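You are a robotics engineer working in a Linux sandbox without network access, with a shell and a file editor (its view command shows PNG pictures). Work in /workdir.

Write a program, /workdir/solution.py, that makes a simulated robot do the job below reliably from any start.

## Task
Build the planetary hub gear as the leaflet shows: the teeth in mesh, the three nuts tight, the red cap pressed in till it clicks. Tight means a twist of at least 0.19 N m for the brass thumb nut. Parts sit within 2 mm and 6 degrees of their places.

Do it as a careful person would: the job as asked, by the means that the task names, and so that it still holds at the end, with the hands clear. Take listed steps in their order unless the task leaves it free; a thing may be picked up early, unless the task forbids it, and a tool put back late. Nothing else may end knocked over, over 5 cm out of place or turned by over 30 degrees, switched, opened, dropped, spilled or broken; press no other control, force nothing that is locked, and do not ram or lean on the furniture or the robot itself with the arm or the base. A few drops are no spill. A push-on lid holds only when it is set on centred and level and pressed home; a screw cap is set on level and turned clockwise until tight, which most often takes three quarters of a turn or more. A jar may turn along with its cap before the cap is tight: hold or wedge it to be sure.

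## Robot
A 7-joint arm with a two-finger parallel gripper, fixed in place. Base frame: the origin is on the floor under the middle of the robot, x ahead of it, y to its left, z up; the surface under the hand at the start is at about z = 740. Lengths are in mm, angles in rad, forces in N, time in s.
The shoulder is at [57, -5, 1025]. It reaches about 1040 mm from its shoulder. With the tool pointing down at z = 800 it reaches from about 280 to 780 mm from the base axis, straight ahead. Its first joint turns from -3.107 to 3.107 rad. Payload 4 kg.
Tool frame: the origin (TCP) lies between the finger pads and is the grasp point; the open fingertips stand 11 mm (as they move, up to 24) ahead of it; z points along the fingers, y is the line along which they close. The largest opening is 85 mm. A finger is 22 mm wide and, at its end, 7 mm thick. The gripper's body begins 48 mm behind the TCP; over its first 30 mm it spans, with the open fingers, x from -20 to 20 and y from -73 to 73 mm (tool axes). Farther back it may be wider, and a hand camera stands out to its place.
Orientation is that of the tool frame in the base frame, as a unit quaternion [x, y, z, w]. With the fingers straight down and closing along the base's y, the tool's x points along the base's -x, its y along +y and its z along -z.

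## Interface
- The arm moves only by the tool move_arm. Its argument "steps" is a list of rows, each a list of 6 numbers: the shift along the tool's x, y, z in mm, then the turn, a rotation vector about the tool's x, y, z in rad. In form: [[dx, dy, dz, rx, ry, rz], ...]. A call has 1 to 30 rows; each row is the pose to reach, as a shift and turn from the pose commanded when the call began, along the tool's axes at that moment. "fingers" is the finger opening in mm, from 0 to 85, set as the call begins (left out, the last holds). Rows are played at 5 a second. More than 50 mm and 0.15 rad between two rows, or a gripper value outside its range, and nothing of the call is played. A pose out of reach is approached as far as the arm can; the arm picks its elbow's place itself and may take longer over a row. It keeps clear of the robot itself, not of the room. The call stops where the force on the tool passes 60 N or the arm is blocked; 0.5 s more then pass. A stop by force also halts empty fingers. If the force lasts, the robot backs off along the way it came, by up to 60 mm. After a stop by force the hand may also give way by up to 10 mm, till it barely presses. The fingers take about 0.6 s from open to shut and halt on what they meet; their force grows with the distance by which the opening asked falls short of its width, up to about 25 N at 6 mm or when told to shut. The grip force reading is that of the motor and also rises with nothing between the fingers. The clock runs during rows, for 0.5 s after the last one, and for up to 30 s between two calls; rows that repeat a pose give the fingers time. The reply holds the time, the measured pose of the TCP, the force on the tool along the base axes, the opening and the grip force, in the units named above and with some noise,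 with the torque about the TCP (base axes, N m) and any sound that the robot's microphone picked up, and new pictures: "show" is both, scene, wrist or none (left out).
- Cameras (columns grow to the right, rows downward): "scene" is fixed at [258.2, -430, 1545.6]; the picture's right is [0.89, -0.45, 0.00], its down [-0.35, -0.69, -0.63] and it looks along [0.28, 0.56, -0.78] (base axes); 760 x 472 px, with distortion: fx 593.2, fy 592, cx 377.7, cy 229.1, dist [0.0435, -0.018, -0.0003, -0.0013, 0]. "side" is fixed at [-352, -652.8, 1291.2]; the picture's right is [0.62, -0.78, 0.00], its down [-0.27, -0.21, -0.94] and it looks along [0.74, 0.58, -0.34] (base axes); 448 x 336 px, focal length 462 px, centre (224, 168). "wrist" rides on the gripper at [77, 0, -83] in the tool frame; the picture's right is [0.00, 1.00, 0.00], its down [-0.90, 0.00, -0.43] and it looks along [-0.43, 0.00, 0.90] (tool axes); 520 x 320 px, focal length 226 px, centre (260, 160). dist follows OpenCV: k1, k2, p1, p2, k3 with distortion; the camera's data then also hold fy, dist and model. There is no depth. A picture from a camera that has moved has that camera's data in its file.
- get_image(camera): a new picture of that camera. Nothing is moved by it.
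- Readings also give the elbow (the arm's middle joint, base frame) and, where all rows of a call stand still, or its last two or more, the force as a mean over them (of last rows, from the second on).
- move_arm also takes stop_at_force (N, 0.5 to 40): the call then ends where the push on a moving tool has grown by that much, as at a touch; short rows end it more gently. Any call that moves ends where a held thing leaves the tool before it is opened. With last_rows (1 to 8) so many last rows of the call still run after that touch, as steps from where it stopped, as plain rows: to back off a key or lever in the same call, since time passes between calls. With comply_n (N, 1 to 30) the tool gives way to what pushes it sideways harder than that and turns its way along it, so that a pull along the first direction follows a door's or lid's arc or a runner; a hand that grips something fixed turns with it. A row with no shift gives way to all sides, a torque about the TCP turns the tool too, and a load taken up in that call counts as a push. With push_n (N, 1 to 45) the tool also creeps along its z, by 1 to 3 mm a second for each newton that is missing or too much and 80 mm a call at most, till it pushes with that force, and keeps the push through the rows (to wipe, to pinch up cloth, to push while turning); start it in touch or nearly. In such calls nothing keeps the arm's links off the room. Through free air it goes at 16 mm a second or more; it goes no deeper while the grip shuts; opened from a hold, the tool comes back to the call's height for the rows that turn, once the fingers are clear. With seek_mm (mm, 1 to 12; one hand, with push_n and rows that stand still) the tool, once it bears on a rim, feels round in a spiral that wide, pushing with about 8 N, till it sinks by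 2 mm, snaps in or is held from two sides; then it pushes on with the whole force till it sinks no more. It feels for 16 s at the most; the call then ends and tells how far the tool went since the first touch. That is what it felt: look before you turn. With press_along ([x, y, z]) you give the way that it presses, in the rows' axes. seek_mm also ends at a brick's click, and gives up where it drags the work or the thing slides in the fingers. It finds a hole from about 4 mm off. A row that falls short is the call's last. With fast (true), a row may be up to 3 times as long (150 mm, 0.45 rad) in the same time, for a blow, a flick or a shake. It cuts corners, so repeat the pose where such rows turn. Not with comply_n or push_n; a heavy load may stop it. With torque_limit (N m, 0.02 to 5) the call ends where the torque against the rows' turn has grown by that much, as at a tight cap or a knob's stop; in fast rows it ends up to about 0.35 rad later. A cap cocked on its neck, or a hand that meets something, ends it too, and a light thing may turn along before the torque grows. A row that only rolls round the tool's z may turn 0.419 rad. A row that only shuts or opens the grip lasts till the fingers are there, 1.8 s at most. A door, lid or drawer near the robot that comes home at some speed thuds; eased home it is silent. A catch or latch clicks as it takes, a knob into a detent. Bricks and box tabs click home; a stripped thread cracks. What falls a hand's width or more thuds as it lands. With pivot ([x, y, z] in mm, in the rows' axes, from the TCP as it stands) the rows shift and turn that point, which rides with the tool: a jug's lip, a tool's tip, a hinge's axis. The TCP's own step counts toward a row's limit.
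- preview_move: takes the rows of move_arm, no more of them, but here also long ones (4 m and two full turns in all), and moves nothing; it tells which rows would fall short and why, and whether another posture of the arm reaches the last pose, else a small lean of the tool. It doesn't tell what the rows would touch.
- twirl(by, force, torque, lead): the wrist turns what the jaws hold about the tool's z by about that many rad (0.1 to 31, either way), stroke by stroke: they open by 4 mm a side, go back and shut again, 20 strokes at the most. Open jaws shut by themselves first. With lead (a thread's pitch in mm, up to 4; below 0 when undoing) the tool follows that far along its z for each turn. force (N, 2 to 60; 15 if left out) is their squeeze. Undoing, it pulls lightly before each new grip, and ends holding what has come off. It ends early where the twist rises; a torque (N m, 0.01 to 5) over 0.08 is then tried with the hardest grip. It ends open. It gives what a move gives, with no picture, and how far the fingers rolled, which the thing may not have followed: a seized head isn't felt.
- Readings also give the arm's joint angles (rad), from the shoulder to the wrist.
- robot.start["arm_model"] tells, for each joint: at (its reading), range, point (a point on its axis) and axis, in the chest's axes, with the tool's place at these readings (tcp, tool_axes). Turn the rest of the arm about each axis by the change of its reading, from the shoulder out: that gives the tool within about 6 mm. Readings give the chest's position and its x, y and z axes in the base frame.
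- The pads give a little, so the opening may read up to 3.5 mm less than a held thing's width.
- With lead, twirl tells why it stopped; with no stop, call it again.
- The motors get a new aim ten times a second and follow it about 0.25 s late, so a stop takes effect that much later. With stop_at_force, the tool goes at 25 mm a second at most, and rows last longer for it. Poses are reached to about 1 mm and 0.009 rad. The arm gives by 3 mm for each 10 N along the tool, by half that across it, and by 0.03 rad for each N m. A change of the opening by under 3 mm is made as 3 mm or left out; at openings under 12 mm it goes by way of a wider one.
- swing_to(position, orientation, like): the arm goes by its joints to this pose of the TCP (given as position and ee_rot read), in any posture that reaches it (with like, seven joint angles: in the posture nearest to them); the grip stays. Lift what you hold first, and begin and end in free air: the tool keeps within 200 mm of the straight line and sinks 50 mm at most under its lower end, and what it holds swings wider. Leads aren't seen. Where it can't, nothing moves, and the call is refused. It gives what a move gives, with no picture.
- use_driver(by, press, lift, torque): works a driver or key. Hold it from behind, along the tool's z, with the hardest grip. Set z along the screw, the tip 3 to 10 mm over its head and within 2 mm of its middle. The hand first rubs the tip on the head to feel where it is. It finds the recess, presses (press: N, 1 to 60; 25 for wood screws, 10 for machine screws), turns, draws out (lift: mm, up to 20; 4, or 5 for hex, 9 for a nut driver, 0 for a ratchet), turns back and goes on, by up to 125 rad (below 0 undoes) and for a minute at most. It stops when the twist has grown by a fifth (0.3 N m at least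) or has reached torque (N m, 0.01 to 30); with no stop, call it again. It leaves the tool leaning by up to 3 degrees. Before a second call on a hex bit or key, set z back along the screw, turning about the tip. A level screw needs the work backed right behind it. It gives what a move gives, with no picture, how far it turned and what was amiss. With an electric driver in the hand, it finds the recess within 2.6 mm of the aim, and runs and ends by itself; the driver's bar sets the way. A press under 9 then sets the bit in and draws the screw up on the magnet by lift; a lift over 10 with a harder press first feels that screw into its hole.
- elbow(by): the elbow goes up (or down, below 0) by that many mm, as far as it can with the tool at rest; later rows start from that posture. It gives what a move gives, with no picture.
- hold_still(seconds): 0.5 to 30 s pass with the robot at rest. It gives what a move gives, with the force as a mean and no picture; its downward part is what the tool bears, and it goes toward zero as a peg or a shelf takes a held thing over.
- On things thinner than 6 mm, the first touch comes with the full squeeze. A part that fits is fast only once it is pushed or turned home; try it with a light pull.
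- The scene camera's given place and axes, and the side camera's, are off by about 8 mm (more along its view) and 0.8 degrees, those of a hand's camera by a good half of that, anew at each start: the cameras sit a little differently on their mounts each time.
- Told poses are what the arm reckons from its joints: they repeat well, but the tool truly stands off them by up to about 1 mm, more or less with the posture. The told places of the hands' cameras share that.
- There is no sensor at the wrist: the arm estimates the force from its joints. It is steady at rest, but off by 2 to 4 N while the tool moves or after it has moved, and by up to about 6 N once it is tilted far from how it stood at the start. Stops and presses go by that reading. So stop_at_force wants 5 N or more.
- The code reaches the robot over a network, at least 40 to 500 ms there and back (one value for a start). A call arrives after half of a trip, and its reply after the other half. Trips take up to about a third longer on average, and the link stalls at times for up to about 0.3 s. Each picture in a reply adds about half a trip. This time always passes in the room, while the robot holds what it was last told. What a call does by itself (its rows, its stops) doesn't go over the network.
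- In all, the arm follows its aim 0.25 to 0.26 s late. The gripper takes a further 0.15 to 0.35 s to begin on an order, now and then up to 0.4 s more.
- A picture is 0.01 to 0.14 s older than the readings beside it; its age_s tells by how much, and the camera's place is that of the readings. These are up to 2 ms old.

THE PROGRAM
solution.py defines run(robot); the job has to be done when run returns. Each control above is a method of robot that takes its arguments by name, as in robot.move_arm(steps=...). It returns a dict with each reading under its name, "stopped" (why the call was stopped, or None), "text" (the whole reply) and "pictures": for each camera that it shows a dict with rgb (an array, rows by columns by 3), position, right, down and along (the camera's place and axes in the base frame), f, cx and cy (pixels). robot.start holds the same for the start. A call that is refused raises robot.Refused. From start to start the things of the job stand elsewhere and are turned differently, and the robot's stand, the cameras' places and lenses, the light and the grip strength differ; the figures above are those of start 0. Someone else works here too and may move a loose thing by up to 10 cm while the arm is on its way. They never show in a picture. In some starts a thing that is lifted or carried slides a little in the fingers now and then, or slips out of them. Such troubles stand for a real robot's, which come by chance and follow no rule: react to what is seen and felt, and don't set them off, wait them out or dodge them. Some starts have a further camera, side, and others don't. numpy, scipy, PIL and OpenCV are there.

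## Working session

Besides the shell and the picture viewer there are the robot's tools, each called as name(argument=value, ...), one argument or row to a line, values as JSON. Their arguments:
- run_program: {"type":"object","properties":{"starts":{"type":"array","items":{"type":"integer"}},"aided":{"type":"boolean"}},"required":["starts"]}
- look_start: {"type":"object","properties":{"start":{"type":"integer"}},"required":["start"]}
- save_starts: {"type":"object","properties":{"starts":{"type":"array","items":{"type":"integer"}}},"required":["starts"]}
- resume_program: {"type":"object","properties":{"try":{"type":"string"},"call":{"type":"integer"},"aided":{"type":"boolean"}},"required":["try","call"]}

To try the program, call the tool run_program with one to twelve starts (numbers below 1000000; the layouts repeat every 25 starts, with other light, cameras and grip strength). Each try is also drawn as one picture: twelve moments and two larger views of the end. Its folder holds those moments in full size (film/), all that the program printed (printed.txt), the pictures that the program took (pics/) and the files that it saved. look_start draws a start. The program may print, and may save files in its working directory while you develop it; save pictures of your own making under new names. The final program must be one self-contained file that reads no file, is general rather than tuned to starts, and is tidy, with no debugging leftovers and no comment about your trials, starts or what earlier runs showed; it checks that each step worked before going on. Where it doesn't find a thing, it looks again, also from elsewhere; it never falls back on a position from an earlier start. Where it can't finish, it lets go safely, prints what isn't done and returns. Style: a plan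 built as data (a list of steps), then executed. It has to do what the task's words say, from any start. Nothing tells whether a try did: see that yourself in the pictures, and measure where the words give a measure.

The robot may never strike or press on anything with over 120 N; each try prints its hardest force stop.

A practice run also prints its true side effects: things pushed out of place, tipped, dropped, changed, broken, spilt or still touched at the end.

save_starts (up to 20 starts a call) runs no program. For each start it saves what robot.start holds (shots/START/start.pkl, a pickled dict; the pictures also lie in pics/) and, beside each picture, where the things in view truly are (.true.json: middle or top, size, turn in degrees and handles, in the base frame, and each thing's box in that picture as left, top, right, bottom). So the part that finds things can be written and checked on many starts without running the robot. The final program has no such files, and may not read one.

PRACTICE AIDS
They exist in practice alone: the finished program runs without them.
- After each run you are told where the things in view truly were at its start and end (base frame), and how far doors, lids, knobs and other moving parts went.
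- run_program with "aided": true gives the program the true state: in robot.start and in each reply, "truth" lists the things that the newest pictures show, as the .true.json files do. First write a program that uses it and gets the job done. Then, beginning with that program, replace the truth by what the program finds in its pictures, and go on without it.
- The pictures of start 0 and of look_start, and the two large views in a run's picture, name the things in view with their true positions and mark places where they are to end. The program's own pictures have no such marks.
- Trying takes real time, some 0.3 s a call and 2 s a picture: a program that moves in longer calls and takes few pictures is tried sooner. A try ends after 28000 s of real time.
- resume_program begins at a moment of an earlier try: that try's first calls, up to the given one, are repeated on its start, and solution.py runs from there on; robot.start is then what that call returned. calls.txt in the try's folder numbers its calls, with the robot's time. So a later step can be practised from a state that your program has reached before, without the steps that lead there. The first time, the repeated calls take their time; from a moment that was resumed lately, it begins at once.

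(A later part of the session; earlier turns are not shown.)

run_program(
  starts=[0,9,16],
  aided=true,
)

```text
start 0: the program ran to its end; ended at 233 s after 147 calls; force stops 0; side effects: hg washer3 is still touched; picture: runs/005_start0/film.png
truly, at the start (base frame, mm): planet carrier middle [511.0, 132.0, 768.0], turned -166.0 degrees; black ring gear middle [698.0, 246.0, 749.0], turned 121.0 degrees; planet pin middle [528.0, 345.0, 766.0], turned -94.0 degrees; planet gear middle [641.0, -91.0, 752.0], turned 18.0 degrees; planet pin middle [526.0, 301.0, 766.0], turned -94.0 degrees; planet gear middle [396.0, -101.0, 752.0], turned 76.0 degrees; planet pin middle [523.0, 258.0, 766.0], turned -94.0 degrees; planet gear middle [749.0, 79.0, 752.0], turned -56.0 degrees; bronze thrust washer middle [552.0, -5.0, 756.0], turned -97.0 degrees; bronze thrust washer middle [547.0, -51.0, 756.0], turned -97.0 degrees; bronze thrust washer middle [541.0, -96.0, 756.0], turned -97.0 degrees; bronze thrust washer middle [535.0, -142.0, 756.0], turned -97.0 degrees; sun gear middle [460.0, -47.0, 752.0], turned -65.0 degrees; blue carrier cover middle [538.0, 534.0, 749.0], turned 93.0 degrees; brass thumb nut middle [366.0, 42.0, 751.0], turned -156.0 degrees; brass thumb nut middle [611.0, -243.0, 751.0], turned -176.0 degrees
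truly, at the end (base frame, mm): planet carrier middle [511.0, 132.0, 768.0], turned -166.0 degrees; black ring gear middle [508.0, 135.0, 763.0], turned 113.0 degrees; planet pin middle [519.0, 99.0, 765.0], turned -25.0 degrees; planet gear middle [641.0, -91.0, 752.0], turned 18.0 degrees; planet pin middle [479.0, 141.0, 765.0], turned -142.0 degrees; planet gear middle [396.0, -101.0, 752.0], turned 76.0 degrees; planet pin middle [535.0, 155.0, 765.0], turned -78.0 degrees; planet gear middle [749.0, 79.0, 752.0], turned -56.0 degrees; bronze thrust washer middle [478.0, 141.0, 756.0], turned -105.0 degrees; bronze thrust washer middle [535.0, 156.0, 756.0], turned -53.0 degrees; bronze thrust washer middle [541.0, -96.0, 756.0], turned -97.0 degrees; bronze thrust washer middle [533.0, 45.0, 808.0], turned 23.0 degrees; sun gear middle [460.0, -47.0, 752.0], turned -65.0 degrees; blue carrier cover middle [538.0, 534.0, 749.0], turned 93.0 degrees; brass thumb nut middle [366.0, 42.0, 751.0], turned -156.0 degrees; brass thumb nut middle [611.0, -243.0, 751.0], turned -176.0 degrees
['[137] STEP washer 2']
[147] TROUBLE the carrier is not where it was

start 9: the program ran to its end; ended at 294 s after 172 calls; force stops 0; side effects: hg washer2 is still touched; picture: runs/005_start9/film.png
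truly, at the start (base frame, mm): planet carrier middle [575.0, 103.0, 768.0], turned -87.0 degrees; black ring gear middle [717.0, 341.0, 749.0], turned 159.0 degrees; planet pin middle [587.0, 320.0, 766.0], turned -102.0 degrees; planet gear middle [387.0, 90.0, 752.0], turned 168.0 degrees; planet pin middle [577.0, 277.0, 766.0], turned -102.0 degrees; planet gear middle [347.0, -107.0, 752.0], turned 111.0 degrees; planet pin middle [568.0, 234.0, 766.0], turned -102.0 degrees; planet gear middle [335.0, -17.0, 752.0], turned -180.0 degrees; bronze thrust washer middle [547.0, -50.0, 756.0], turned -86.0 degrees; bronze thrust washer middle [550.0, -95.0, 756.0], turned -86.0 degrees; bronze thrust washer middle [554.0, -141.0, 756.0], turned -86.0 degrees; bronze thrust washer middle [557.0, -187.0, 756.0], turned -86.0 degrees; sun gear middle [653.0, -239.0, 752.0], turned 100.0 degrees; blue carrier cover middle [665.0, 550.0, 749.0], turned 49.0 degrees; brass thumb nut middle [721.0, 82.0, 751.0], turned -130.0 degrees; brass thumb nut middle [768.0, -94.0, 751.0], turned 19.0 degrees
truly, at the end (base frame, mm): planet carrier middle [575.0, 103.0, 768.0], turned -87.0 degrees; black ring gear middle [575.0, 103.0, 761.0], turned 132.0 degrees; planet pin middle [560.0, 73.0, 765.0], turned -70.0 degrees; planet gear middle [387.0, 90.0, 752.0], turned 168.0 degrees; planet pin middle [557.0, 131.0, 765.0], turned 173.0 degrees; planet gear middle [347.0, -107.0, 752.0], turned 111.0 degrees; planet pin middle [609.0, 105.0, 765.0], turned -124.0 degrees; planet gear middle [335.0, -17.0, 752.0], turned -180.0 degrees; bronze thrust washer middle [557.0, 131.0, 756.0], turned -148.0 degrees; bronze thrust washer middle [609.0, 105.0, 756.0], turned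 -84.0 degrees; bronze thrust washer middle [519.0, 99.0, 808.0], turned -87.0 degrees; bronze thrust washer middle [561.0, 73.0, 756.0], turned -28.0 degrees; sun gear middle [653.0, -239.0, 752.0], turned 100.0 degrees; blue carrier cover middle [665.0, 550.0, 749.0], turned 49.0 degrees; brass thumb nut middle [721.0, 82.0, 751.0], turned -130.0 degrees; brass thumb nut middle [768.0, -94.0, 751.0], turned 19.0 degrees
['[162] STEP washer 3']
[172] TROUBLE the carrier is not where it was

start 16: the program ran to its end; ended at 236 s after 154 calls; force stops 0; side effects: hg washer0 is still touched; picture: runs/005_start16/film.png
truly, at the start (base frame, mm): planet carrier middle [543.0, 114.0, 768.0], turned -162.0 degrees; black ring gear middle [444.0, 450.0, 749.0], turned 9.0 degrees; planet pin middle [628.0, 370.0, 766.0], turned -106.0 degrees; planet gear middle [720.0, 37.0, 752.0], turned -16.0 degrees; planet pin middle [616.0, 328.0, 766.0], turned -106.0 degrees; planet gear middle [489.0, -154.0, 752.0], turned 65.0 degrees; planet pin middle [604.0, 285.0, 766.0], turned -106.0 degrees; planet gear middle [642.0, -190.0, 752.0], turned -2.0 degrees; bronze thrust washer middle [575.0, -14.0, 756.0], turned -90.0 degrees; bronze thrust washer middle [575.0, -60.0, 756.0], turned -90.0 degrees; bronze thrust washer middle [575.0, -106.0, 756.0], turned -90.0 degrees; bronze thrust washer middle [575.0, -152.0, 756.0], turned -90.0 degrees; sun gear middle [875.0, -200.0, 752.0], turned -97.0 degrees; blue carrier cover middle [774.0, 433.0, 749.0], turned -15.0 degrees; brass thumb nut middle [790.0, 19.0, 751.0], turned -104.0 degrees; brass thumb nut middle [780.0, -232.0, 751.0], turned -22.0 degrees
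truly, at the end (base frame, mm): planet carrier middle [543.0, 114.0, 768.0], turned -162.0 degrees; black ring gear middle [543.0, 114.0, 761.0], turned -20.0 degrees; planet pin middle [554.0, 82.0, 765.0], turned 142.0 degrees; planet gear middle [720.0, 37.0, 752.0], turned -16.0 degrees; planet pin middle [510.0, 121.0, 765.0], turned -148.0 degrees; planet gear middle [489.0, -154.0, 752.0], turned 65.0 degrees; planet pin middle [566.0, 139.0, 765.0], turned -85.0 degrees; planet gear middle [642.0, -190.0, 752.0], turned -2.0 degrees; bronze thrust washer middle [457.0, 132.0, 809.0], turned -102.0 degrees; bronze thrust washer middle [565.0, 139.0, 756.0], turned -42.0 degrees; bronze thrust washer middle [575.0, -106.0, 756.0], turned -90.0 degrees; bronze thrust washer middle [575.0, -152.0, 756.0], turned -90.0 degrees; sun gear middle [875.0, -200.0, 752.0], turned -97.0 degrees; blue carrier cover middle [774.0, 433.0, 749.0], turned -15.0 degrees; brass thumb nut middle [790.0, 19.0, 751.0], turned -104.0 degrees; brass thumb nut middle [780.0, -232.0, 751.0], turned -22.0 degrees
['[144] STEP washer 1']
[56] TROUBLE the pin is not where it was
[154] TROUBLE the carrier is not where it was
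```

```bash
cd /workdir && wc -l src/*.py && cat src/a_head.py src/b_see.py
```

```text
   46 src/a_head.py
  260 src/b_see.py
  144 src/c_arm.py
   44 src/core0.py
  558 src/d_job.py
   28 src/z_dev.py
 1080 total
"""Builds the planetary hub gear with the wrist camera as the only eye.

Lengths are in mm and angles in rad. Heights of parts are counted from the bench top.
"""
from dataclasses import dataclass

import cv2
import numpy as np
from scipy.ndimage import gaussian_filter1d, map_coordinates, maximum_filter
from scipy.optimize import least_squares
from scipy.spatial.transform import Rotation

THIRD = 2 * np.pi / 3

# The carrier.
DECK_Z, DECK_R = 12.2, 63.9
FLOOR_Z = 15.0
HOLE_CIRCLE, HOLE_R = 33.75, 5.05
STUD_CIRCLE, STUD_Z, STUD_R = 37.0, 56.0, 2.05
POST_Z, POST_R = 39.0, 3.65
PILLAR_Z = 43.0

BLOCK_LENGTH, BLOCK_WIDTH, PIN_PITCH = 130.0, 40.0, 44.0


class Trouble(Exception):
    """A step did not work."""


def wrap(angle, period=2 * np.pi):
    return (angle + period / 2) % period - period / 2


def polar(radius, angle):
    return radius * np.array([np.cos(angle), np.sin(angle)])


def norm(vector, axis=-1):
    return np.linalg.norm(vector, axis=axis)


def circle(centre, radius, z, count=48):
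    angles = np.arange(count) * 2 * np.pi / count
    return np.c_[np.asarray(centre)[:2] + polar(radius, angles).T, np.full(count, z)]


# ---------------------------------------------------------------- seeing

class View:
    """A wrist picture with its camera. `mount` corrects the told place and axes of the camera."""

    def __init__(self, picture, mount):
        self.focal = picture["f"]
        self.centre = np.array([picture["cx"], picture["cy"]]) - 0.5
        rgb = picture["rgb"]
        if picture.get("dist") is not None:
            lens = np.array([[self.focal, 0, self.centre[0]], [0, self.focal, self.centre[1]], [0, 0, 1]])
            rgb = cv2.undistort(rgb, lens, np.array(picture["dist"], float))
        self.rgb = rgb.astype(np.float32)
        self.grey = self.rgb.mean(2)
        self.open = np.ones(rgb.shape[:2], np.uint8)
        axes = np.array([picture["right"], picture["down"], picture["along"]]).T
        self.told_axes = Rotation.from_matrix(axes).as_matrix()
        self.told_place = np.array(picture["position"], float)
        self.remount(mount)

    def remount(self, mount):
        self.place = self.told_place + self.told_axes @ mount[:3]
        self.axes = self.told_axes @ Rotation.from_rotvec(mount[3:6]).as_matrix()

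    def project(self, points):
        local = (points - self.place) @ self.axes
        return local[..., :2] / np.maximum(local[..., 2:], 1.0) * self.focal + self.centre

    def on_plane(self, pixels, z):
        flat = (pixels - self.centre) / self.focal
        rays = np.concatenate([flat, np.ones_like(flat[..., :1])], -1) @ self.axes.T
        return self.place[:2] + rays[..., :2] * (z - self.place[2]) / np.minimum(rays[..., 2:], -0.05)

    def hide(self, points):
        """Marks the picture of a convex body as not to be used."""
        hull = cv2.convexHull(np.clip(self.project(points), -2000, 2000).astype(np.int32))
        cv2.fillConvexPoly(self.open, hull, 0)

    def read(self, layer, pixels):
        return map_coordinates(layer, [pixels[..., 1], pixels[..., 0]], order=1, output=float)

    def shows(self, pixels):
        return self.read(self.open, pixels) > 0.99

    def from_above(self, layers, z, xs, ys):
        """Resamples picture layers on a level grid; rows follow x and columns y."""
        grid = np.stack(np.meshgrid(xs, ys, [z], indexing="ij"), -1)[:, :, 0]
        pixels = self.project(grid).astype(np.float32)
        return [cv2.remap(np.float32(layer), pixels, None, cv2.INTER_LINEAR) for layer in layers]

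    def layer(self, name):
        """A picture layer in which things of the named colour are bright."""
        red, green, blue = np.moveaxis(self.rgb + 12, 2, 0)
        if name == "grey":
            return 100 * np.log(self.grey + 12)
        return 100 * np.log({"warm": red / blue, "red": red / green, "blue": blue / red}[name])


@dataclass
class Rim:
    """A level circular edge of a part; `sign` is +1 where the inside is brighter in `layer`."""
    radius: float
    z: float
    layer: str
    sign: int
    offset: tuple = (0.0, 0.0)      # distance and angle from the part's axis

    def centre(self, pose):
        return pose[:2] + polar(self.offset[0], self.offset[1] + pose[2])

    def count(self):
        return int(np.clip(5 * self.radius, 20, 120))


def edge_slopes(view, rim, centres, floor, offsets):
    """The brightness step across a rim, for each centre, point of the rim and radial offset."""
    spokes = circle((0, 0), 1.0, 0.0, rim.count())
    base = np.c_[centres, np.full(len(centres), floor + rim.z)]
    pixels = view.project(base[:, None, None] + spokes[None, :, None] * (rim.radius + offsets)[:, None])
    levels = view.read(view.layer(rim.layer), pixels)
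    return pixels, -rim.sign * levels, view.shows(pixels).all(-1)


def coarse_fit(view, rims, pose, floor, reach):
    """Tries shifts of the pose on a grid and returns the one at which the rims stand out most."""
    steps = np.arange(-reach, reach + 0.01, max(0.5, reach / 12))
    shifts = np.stack(np.meshgrid(steps, steps), -1).reshape(-1, 2)
    span = max(0.7, reach / 14)
    score = np.zeros(len(shifts))
    for rim in rims:
        _, levels, seen = edge_slopes(view, rim, rim.centre(pose) + shifts, floor, np.array([-span, span]))
        score += (np.clip(levels[..., 1] - levels[..., 0], -25, 25) * seen).mean(1) * np.sqrt(rim.count())
    return pose + np.r_[shifts[score.argmax()], 0]


def edge_pixels(view, rim, pose, floor, width=1.3):
    """The picture points of a rim near where the pose puts it, and how many were looked for."""
    centre = rim.centre(pose)
    grain = norm(np.r_[centre, floor + rim.z] - view.place) / view.focal / 4
    offsets = np.arange(-round(width / grain) - 5, round(width / grain) + 6) * grain
    pixels, levels, seen = (a[0] for a in edge_slopes(view, rim, centre[None], floor, offsets))
    slope = gaussian_filter1d(levels, 2, axis=1, order=1) * 4
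    peak, row = slope[:, 4:-4].argmax(1) + 4, np.arange(len(slope))
    before, top, after = slope[row, peak - 1], slope[row, peak], slope[row, peak + 1]
    part = 0.5 * (before - after) / np.minimum(before - 2 * top + after, -1e-6)
    found = pixels[row, peak] + part[:, None] * (pixels[row, peak + 1] - pixels[row, peak])
    return found[seen & (top > 3) & (top >= before) & (top >= after)], int(seen.sum())


def rim_misses(view, rim, pixels, pose, floor):
    return norm(view.on_plane(pixels, floor + rim.z) - rim.centre(pose)) - rim.radius


def fit_rims(view, rims, pose, floor, reach=3.0, turn_doubt=1e-4):
    """Fits x, y and turn of a part to its rims. Returns the pose and the share of rim that agrees."""
    guess = np.r_[pose, 0.0][:3]
    pose = coarse_fit(view, rims, guess, floor, reach)
    for width in (1.6, 1.0):
        edges = [edge_pixels(view, rim, pose, floor, width) for rim in rims]

        def misses(x):
            return [rim_misses(view, rim, pixels, x[:3], floor) - swell
                    for rim, (pixels, _), swell in zip(rims, edges, x[3:])]

        def costs(x):
            return np.concatenate(misses(x) + [x[3:] * 2, (x[:2] - pose[:2]) * 0.02, [(x[2] - guess[2]) / turn_doubt * 0.1]])

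        best = least_squares(costs, np.r_[pose, np.zeros(len(rims))], loss="soft_l1", f_scale=0.12,
                             x_scale=np.r_[1, 1, 0.02, np.ones(len(rims))]).x
        pose = best[:3]
    agreeing = sum((abs(m) < 0.45).sum() for m in misses(best))
    wanted = max(sum(seen for _, seen in edges), 0.3 * sum(rim.count() for rim in rims))
    return pose, agreeing / wanted


def tooth_phase(view, centre, z, radii, teeth):
    """The angle of a bright tooth, and how clearly the pattern of that many teeth shows (0 to 1)."""
    count = teeth * 12
    angles = np.arange(count) * 2 * np.pi / count
    pixels = view.project(np.array([circle(centre, r, z, count) for r in np.linspace(*radii, 4)]))
    seen = view.shows(pixels).all(0)
    levels = view.read(view.layer("grey"), pixels).mean(0)
    trend = gaussian_filter1d(levels * seen, 8, mode="wrap") / (gaussian_filter1d(seen * 1.0, 8, mode="wrap") + 1e-6)
    ripple = (levels - trend) * seen
    wave = (ripple * np.exp(1j * teeth * angles)).sum()
    return np.angle(wave) / teeth, abs(wave) / (np.sqrt((ripple ** 2).sum() * seen.sum() / 2) + 1e-6)


def bench_colour(views):
    """The commonest hue in some views of the bench, as log red/green and log blue/green."""
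    logs = np.log(np.concatenate([cv2.blur(v.rgb, (5, 5))[v.open > 0][::7] for v in views]) + 4)
    hues = logs[:, [0, 2]] - logs[:, [1]]
    hue = np.median(hues, 0)
    for radius in (0.15, 0.08, 0.05):
        hue = np.median(hues[norm(hues - hue) < radius], 0)
    return hue


def colour_layers(view, bench_hue):
    """For each named colour a layer from 0 to 1, and the log brightness beside the bench's."""
    logs = np.log(cv2.GaussianBlur(view.rgb, (0, 0), 0.6) + 4)
    red, blue = np.moveaxis(logs[..., [0, 2]] - logs[..., [1]] - bench_hue, 2, 0)
    plain = (np.hypot(red, blue) < 0.07) & (view.open > 0)
    light = logs[..., 1] - np.median(logs[..., 1][plain] if plain.sum() > 500 else logs[..., 1])

    def over(value, low, high):
        return np.clip((value - low) / (high - low), 0, 1)

    warmth, white = red - blue, over(view.rgb.min(2), 225, 245)
    layers = {
        "bench": over(np.hypot(red, blue), 0.12, 0.07) * over(light, -0.85, -0.6) * (1 - white),
        "red": over(red, 0.5, 0.65) * over(blue, -0.5, -0.35),
        "blue": over(warmth, -0.2, -0.35),
        "yellow": over(blue, -0.17, -0.27),
        "cream": over(warmth, 0.2, 0.27) * over(warmth, 0.55, 0.45) * over(light, -0.7, -0.5),
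        "steel": np.maximum(over(warmth, 0.07, 0.13) * over(blue, -0.25, -0.17) * over(light, -0.9, -0.6), white),
        "black": over(light, -0.45, -0.7) * over(np.hypot(red, blue), 0.4, 0.3),
        "light": light,
        "shine": light - blue,
    }
    return {name: np.float32(layer) for name, layer in layers.items()}


def cream_patches(view, layers):
    """The convex outlines of the cream patches in a picture: the leaflet and the pin block."""
    cream = cv2.morphologyEx(np.uint8(layers["cream"] > 0.5) & view.open, cv2.MORPH_OPEN, np.ones((3, 3)))
    cream = cv2.morphologyEx(cream, cv2.MORPH_CLOSE, np.ones((5, 5)))
    for outline in cv2.findContours(cream, cv2.RETR_EXTERNAL, cv2.CHAIN_APPROX_SIMPLE)[0]:
        hull = cv2.convexHull(outline)
        if cv2.contourArea(outline) > max(400, 0.6 * cv2.contourArea(hull)):
            yield hull[:, 0]


def leaflet_mask(view, layers, floor):
    """The part of the picture that the leaflet covers: a cream patch far wider than the pin block."""
    mask = np.zeros_like(view.open)
    for hull in cream_patches(view, layers):
        if min(cv2.minAreaRect(np.float32(view.on_plane(hull * 1.0, floor)))[1]) > 95:
            cv2.fillConvexPoly(mask, hull, 1)
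    return mask


def spot_pin_block(view, layers, floor):
    """The three sockets of the pin block as (score, xy), if all of the block shows."""
    for hull in cream_patches(view, layers):
        corners = cv2.boxPoints(cv2.minAreaRect(np.float32(view.on_plane(hull * 1.0, floor + 14))))
        short, long = sorted((corners[1] - corners[0], corners[2] - corners[1]), key=norm)
        misfit = abs(norm(long) - BLOCK_LENGTH) + abs(norm(short) - BLOCK_WIDTH)
        if misfit < 22:
            yield from ((2 - misfit / 22, corners.mean(0) + k * PIN_PITCH * long / norm(long)) for k in (-1, 0, 1))


# What each upright part looks like, as tests on circles (radius, height) round its axis.
# A test wants the mean of a layer on the first circle, less that on the second, to reach a value.
LOOKS = {
    "carrier": [("steel", (57, 12), None, 0.7), ("light", (59, 12), (67, 11), 0.2), ("steel", (20, 15), None, 0.5),
                ("bench", (80, 0), None, 0.5)],
    "ring": [("black", (59, 19), None, 0.85), ("light", (67, 19), (59, 19), 0.35), ("bench", (20, 0), None, 0.5)],
    "cover": [("blue", (43, 5), None, 0.75), ("blue", (43, 5), (52, 5), 0.6), ("blue", (26, 5), None, 0.6)],
    "cap": [("red", (10, 14), None, 0.85), ("red", (12.5, 14), (17.5, 14), 0.5), ("bench", (24, 14), None, 0.35)],
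    "nut": [("yellow", (8, 22), None, 0.85), ("light", (4.6, 22), (1, 22), 0.45), ("yellow", (10, 22), (15, 22), 0.5),
            ("bench", (20, 22), None, 0.35)],
    "sun": [("yellow", (7.5, 24), None, 0.8), ("light", (7.2, 24), (3.3, 24), 0.6), ("yellow", (12, 14), None, 0.8),
            ("bench", (26, 14), None, 0.4)],
    "planet": [("steel", (8, 24), None, 0.65), ("light", (7.5, 24), (3.3, 24), 0.6), ("steel", (13, 14), None, 0.6),
               ("bench", (30, 14), None, 0.4)],
    "washer": [("yellow", (9, 17), None, 0.85), ("shine", (9, 17), (2.5, 17), 0.2), ("shine", (10.5, 17), (15.5, 17), 0.3),
               ("yellow", (2.5, 17), None, 0.5), ("yellow", (18, 10), None, 0.7)],
}


def spot_parts(view, bench_hue, floor, kinds):
    """Finds upright parts of the given kinds; returns (score, kind, xy), best first."""
    layers = colour_layers(view, bench_hue)
    usable = view.open & (1 - leaflet_mask(view, layers, floor))
    found = [(score, "pin", xy) for score, xy in spot_pin_block(view, layers, floor) if "pin" in kinds]
    for kind in (k for k in kinds if k in LOOKS):
        key, (radius, z), _, _ = LOOKS[kind][0]
        scale = view.focal / (view.place[2] - floor - z)
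        stride = max(1, int(scale * (2.5 if radius > 40 else 1.2)))
        near = cv2.blur(layers[key] * usable, (int(2.4 * radius * scale),) * 2)[::stride, ::stride] > 0.08
        places = view.on_plane(np.argwhere(near)[:, ::-1] * float(stride), floor + z)
        score = np.zeros(len(places))
        for name, *rounds, wanted in LOOKS[kind]:
            value = np.zeros(len(places))
            for sign, (r, height) in zip((1, -1), filter(None, rounds)):
                pixels = view.project(circle((0, 0), r, floor + height, 20) + np.c_[places, 0 * score][:, None])
                seen = view.read(usable, pixels)
                value += sign * (view.read(layers[name], pixels) * seen).sum(1) / (seen.sum(1) + 1e-6)
                value[seen.mean(1) < 0.6] = -9
            score += value / wanted / len(LOOKS[kind])
            places, score = places[value >= wanted], score[value >= wanted]
        while len(places):
            same = norm(places - places[score.argmax()]) < max(18, radius)
            best = same & (score > 0.97 * score.max())
            found.append((float(score.max()), kind, places[best].mean(0)))
            places, score = places[~same], score[~same]
    return sorted(found, key=lambda item: -item[0])
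```

```bash
cd /workdir && cat src/c_arm.py src/z_dev.py mk.sh
```

```text
# ---------------------------------------------------------------- moving

SHOULDER = np.array([60.0, 0.0, 1025.0])
CAMERA = np.array([77.0, 0.0, -83.0])       # in the tool's axes
WRIST_BACK, WRIST_REACH = 310.0, 722.0


def attitude(yaw, lean=0.0):
    """The tool's axes with the camera towards `yaw` and the fingers leaning that way from straight down."""
    return Rotation.from_euler("ZY", [yaw, -lean]).as_matrix() @ np.diag([1.0, -1.0, -1.0])


def bearing(xy):
    return np.arctan2(xy[1] - SHOULDER[1], xy[0] - SHOULDER[0])


def tip_length(gap):
    return np.interp(gap, [20, 26, 40, 60, 85], [24.1, 23.8, 22.5, 18.8, 10.8])


@dataclass
class Pose:
    place: np.ndarray
    yaw: float
    lean: float = 0.0

    def axes(self):
        return attitude(self.yaw, self.lean)

    def shifted(self, shift):
        return Pose(self.place + shift, self.yaw, self.lean)

    def at_height(self, z):
        return Pose(np.r_[self.place[:2], z], self.yaw, self.lean)

    def way_to(self, end, step=45.0, turn=0.13):
        count = int(np.ceil(max(norm(end.place - self.place) / step,
                                np.hypot(end.yaw - self.yaw, end.lean - self.lean) / turn, 1)))
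        return [Pose(self.place + (end.place - self.place) * s, self.yaw + (end.yaw - self.yaw) * s,
                     self.lean + (end.lean - self.lean) * s) for s in np.arange(1, count + 1) / count]

    def in_reach(self):
        wrist = self.place - WRIST_BACK * self.axes()[:, 2]
        return 270 < norm(wrist - SHOULDER) < WRIST_REACH and abs(self.yaw - bearing(self.place)) < 2.5


def hand_spheres(gap):
    """Spheres (x, y, z, radius) in the tool's axes that cover the hand."""
    tip, half = tip_length(gap), gap / 2
    spheres = [(83, 0, -96, 26), (-48, 0, -130, 25), (0, 0, -110, 45), (0, 0, -180, 47), (0, 0, -250, 47)]
    for side in (-1, 1):
        spheres += [(62, 28 * side, -150, 28), (0, 45 * side, -62, 28), (0, (half + 16) * side, tip - 50, 18)]
        spheres += [(x, (half + thick) * side, tip - back, thick)
                    for x in (-7.5, 0, 7.5) for back, thick in ((3.5, 3.5), (14, 4.5), (28, 6))]
    return np.array(spheres)


class Arm:
    """Moves the tool to poses in the base frame and keeps the latest readings."""

    def __init__(self, robot):
        self.robot = robot
        self.mount = np.zeros(6)
        self.held_width = None
        self.pose = Pose(np.zeros(3), 0.0)
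        self.note(robot.start)

    def note(self, reply, aim=None):
        """Takes in a reply. Rows count from the commanded pose, which is estimated here."""
        self.reply, self.gap = reply, reply["finger_gap"]
        self.place, self.axes = np.array(reply["position"], float), Rotation.from_quat(reply["ee_rot"]).as_matrix()
        self.aim_place, self.aim_axes = self.place, self.axes
        if aim is not None and not reply["stopped"]:
            twist = Rotation.from_matrix(aim.axes() @ self.axes.T).as_rotvec()
            if norm(aim.place - self.place) < 1.5 and norm(twist) < 0.01:
                self.aim_place = (self.place + aim.place) / 2
                self.aim_axes = Rotation.from_rotvec(twist / 2).as_matrix() @ self.axes
                self.pose = aim
                return
        yaw = np.arctan2(self.axes[0, 1], -self.axes[1, 1])
        near = bearing(self.place) + reply["joint angles"][6]
        self.pose = Pose(self.place, near + wrap(yaw - near), np.arcsin(self.axes[2, 0]))

    def send(self, poses, **options):
        """Plays poses as rows. Returns why the arm stopped early, or None."""
        for first in range(0, len(poses), 22):
            chunk = poses[first:first + 22]
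            rows = [[*self.aim_axes.T @ (p.place - self.aim_place),
                     *Rotation.from_matrix(self.aim_axes.T @ p.axes()).as_rotvec()] for p in chunk]
            self.note(self.robot.move_arm(steps=np.round(rows, 4).tolist(), **options), chunk[-1])
            self.check_hold()
            if self.reply["stopped"]:
                return self.reply["stopped"]
        return None

    def check_hold(self):
        if self.held_width and self.gap < self.held_width - 4.5:
            self.held_width = None
            raise Trouble("the part slipped out of the fingers")

    def go(self, end, step=45.0, **options):
        """A straight move through free air."""
        for _ in range(2):
            stopped = self.send(self.pose.way_to(end, step), **options)
            if stopped:
                raise Trouble(f"a move ended early ({stopped})")
            if norm(self.place - end.place) < 2.5 and abs(self.pose.yaw - end.yaw) < 0.03:
                return
        raise Trouble("a pose is out of reach")

    def settle(self, end):
        """Goes to a pose close by and works off what is left of the error."""
        self.go(end, step=12.0)
        for _ in range(3):
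            if norm((self.place - end.place)[:2]) < 0.35 and norm(self.aim_axes - end.axes(), None) < 0.005:
                return
            self.go(end)

    def feel_down(self, z, force=6.0, step=1.0):
        """Sinks towards a height until something bears. Returns whether it did."""
        return bool(self.send(self.pose.way_to(self.pose.at_height(z), step), stop_at_force=force))

    def fingers(self, gap):
        self.held_width = None
        self.send([self.pose] * 2, fingers=float(gap))

    def look(self):
        self.send([self.pose], show="wrist")
        view = View(self.reply["pictures"]["wrist"], self.mount)
        tip, half = tip_length(self.gap), self.gap / 2
        for side in (-1, 1):
            for xs, ys, zs in (((-12, 12), (half - 1, half + 11), (tip + 1.5, tip - 40)),
                               ((-19, 19), (12, half + 35), (tip - 36, -60))):
                view.hide(np.array([(x, side * y, z) for x in xs for y in ys for z in zs]) @ self.axes.T + self.place)
        return view

    def unfold(self, end):
        """Swings to a pose with the elbow up and the last joint in the middle of its range."""
        heading = bearing(end.place)
        like = [heading, 0.15, 0.0, 1.9, 0.0, 0.9, end.yaw - heading]
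        orientation = Rotation.from_matrix(end.axes()).as_quat().tolist()
        self.note(self.robot.swing_to(position=end.place.tolist(), orientation=orientation, like=like))




# ---- development harness
import pickle as _pk, traceback as _tb
_LOG, _LINES, _run, _N = [], [], run, [0]
np.set_printoptions(suppress=True, linewidth=200)
def trace(*a):
    line = f"[{_N[0]}] " + " ".join(str(x) for x in a).replace("\n", " | ")
    _LINES.append(line); _LOG.append(("trace", line, None))
class _Spy:
    def __init__(s, r): s._r = r
    def __getattr__(s, k):
        v = getattr(s._r, k)
        if k in ("start", "Refused") or not callable(v): return v
        def f(**kw):
            rep = v(**kw); _N[0] += 1
            _LOG.append((k, {a: (b if a != "steps" else (len(b), b[-1])) for a, b in kw.items()}, rep))
            if any(w in rep["text"] for w in ("sound", "hear", "click", "thud", "crack")): trace("SOUND", [l for l in rep["text"].split("\n") if any(w in l for w in ("sound", "hear", "click", "thud", "crack"))])
            return rep
        return f
def run(robot):
    try:
        _run(_Spy(robot))
    except Exception:
        trace("CRASH", _tb.format_exc()[-900:])
    finally:
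        _pk.dump(_LOG, open("log.pkl", "wb")); open("trace.txt", "w").write("\n".join(_LINES) + "\n")
        print([l for l in _LINES if "STEP" in l][-1:], *[l[:150] for l in _LINES if "TROUBLE" in l or "CRASH" in l][-4:], sep="\n")
#!/bin/bash
cd /workdir; cat src/a_head.py src/b_see.py src/c_arm.py src/d_job.py > solution.py
[ "$1" = final ] || cat src/z_dev.py $1 >> solution.py
python3 -c "import ast;ast.parse(open('/workdir/solution.py').read())"; wc -l solution.py; date
```

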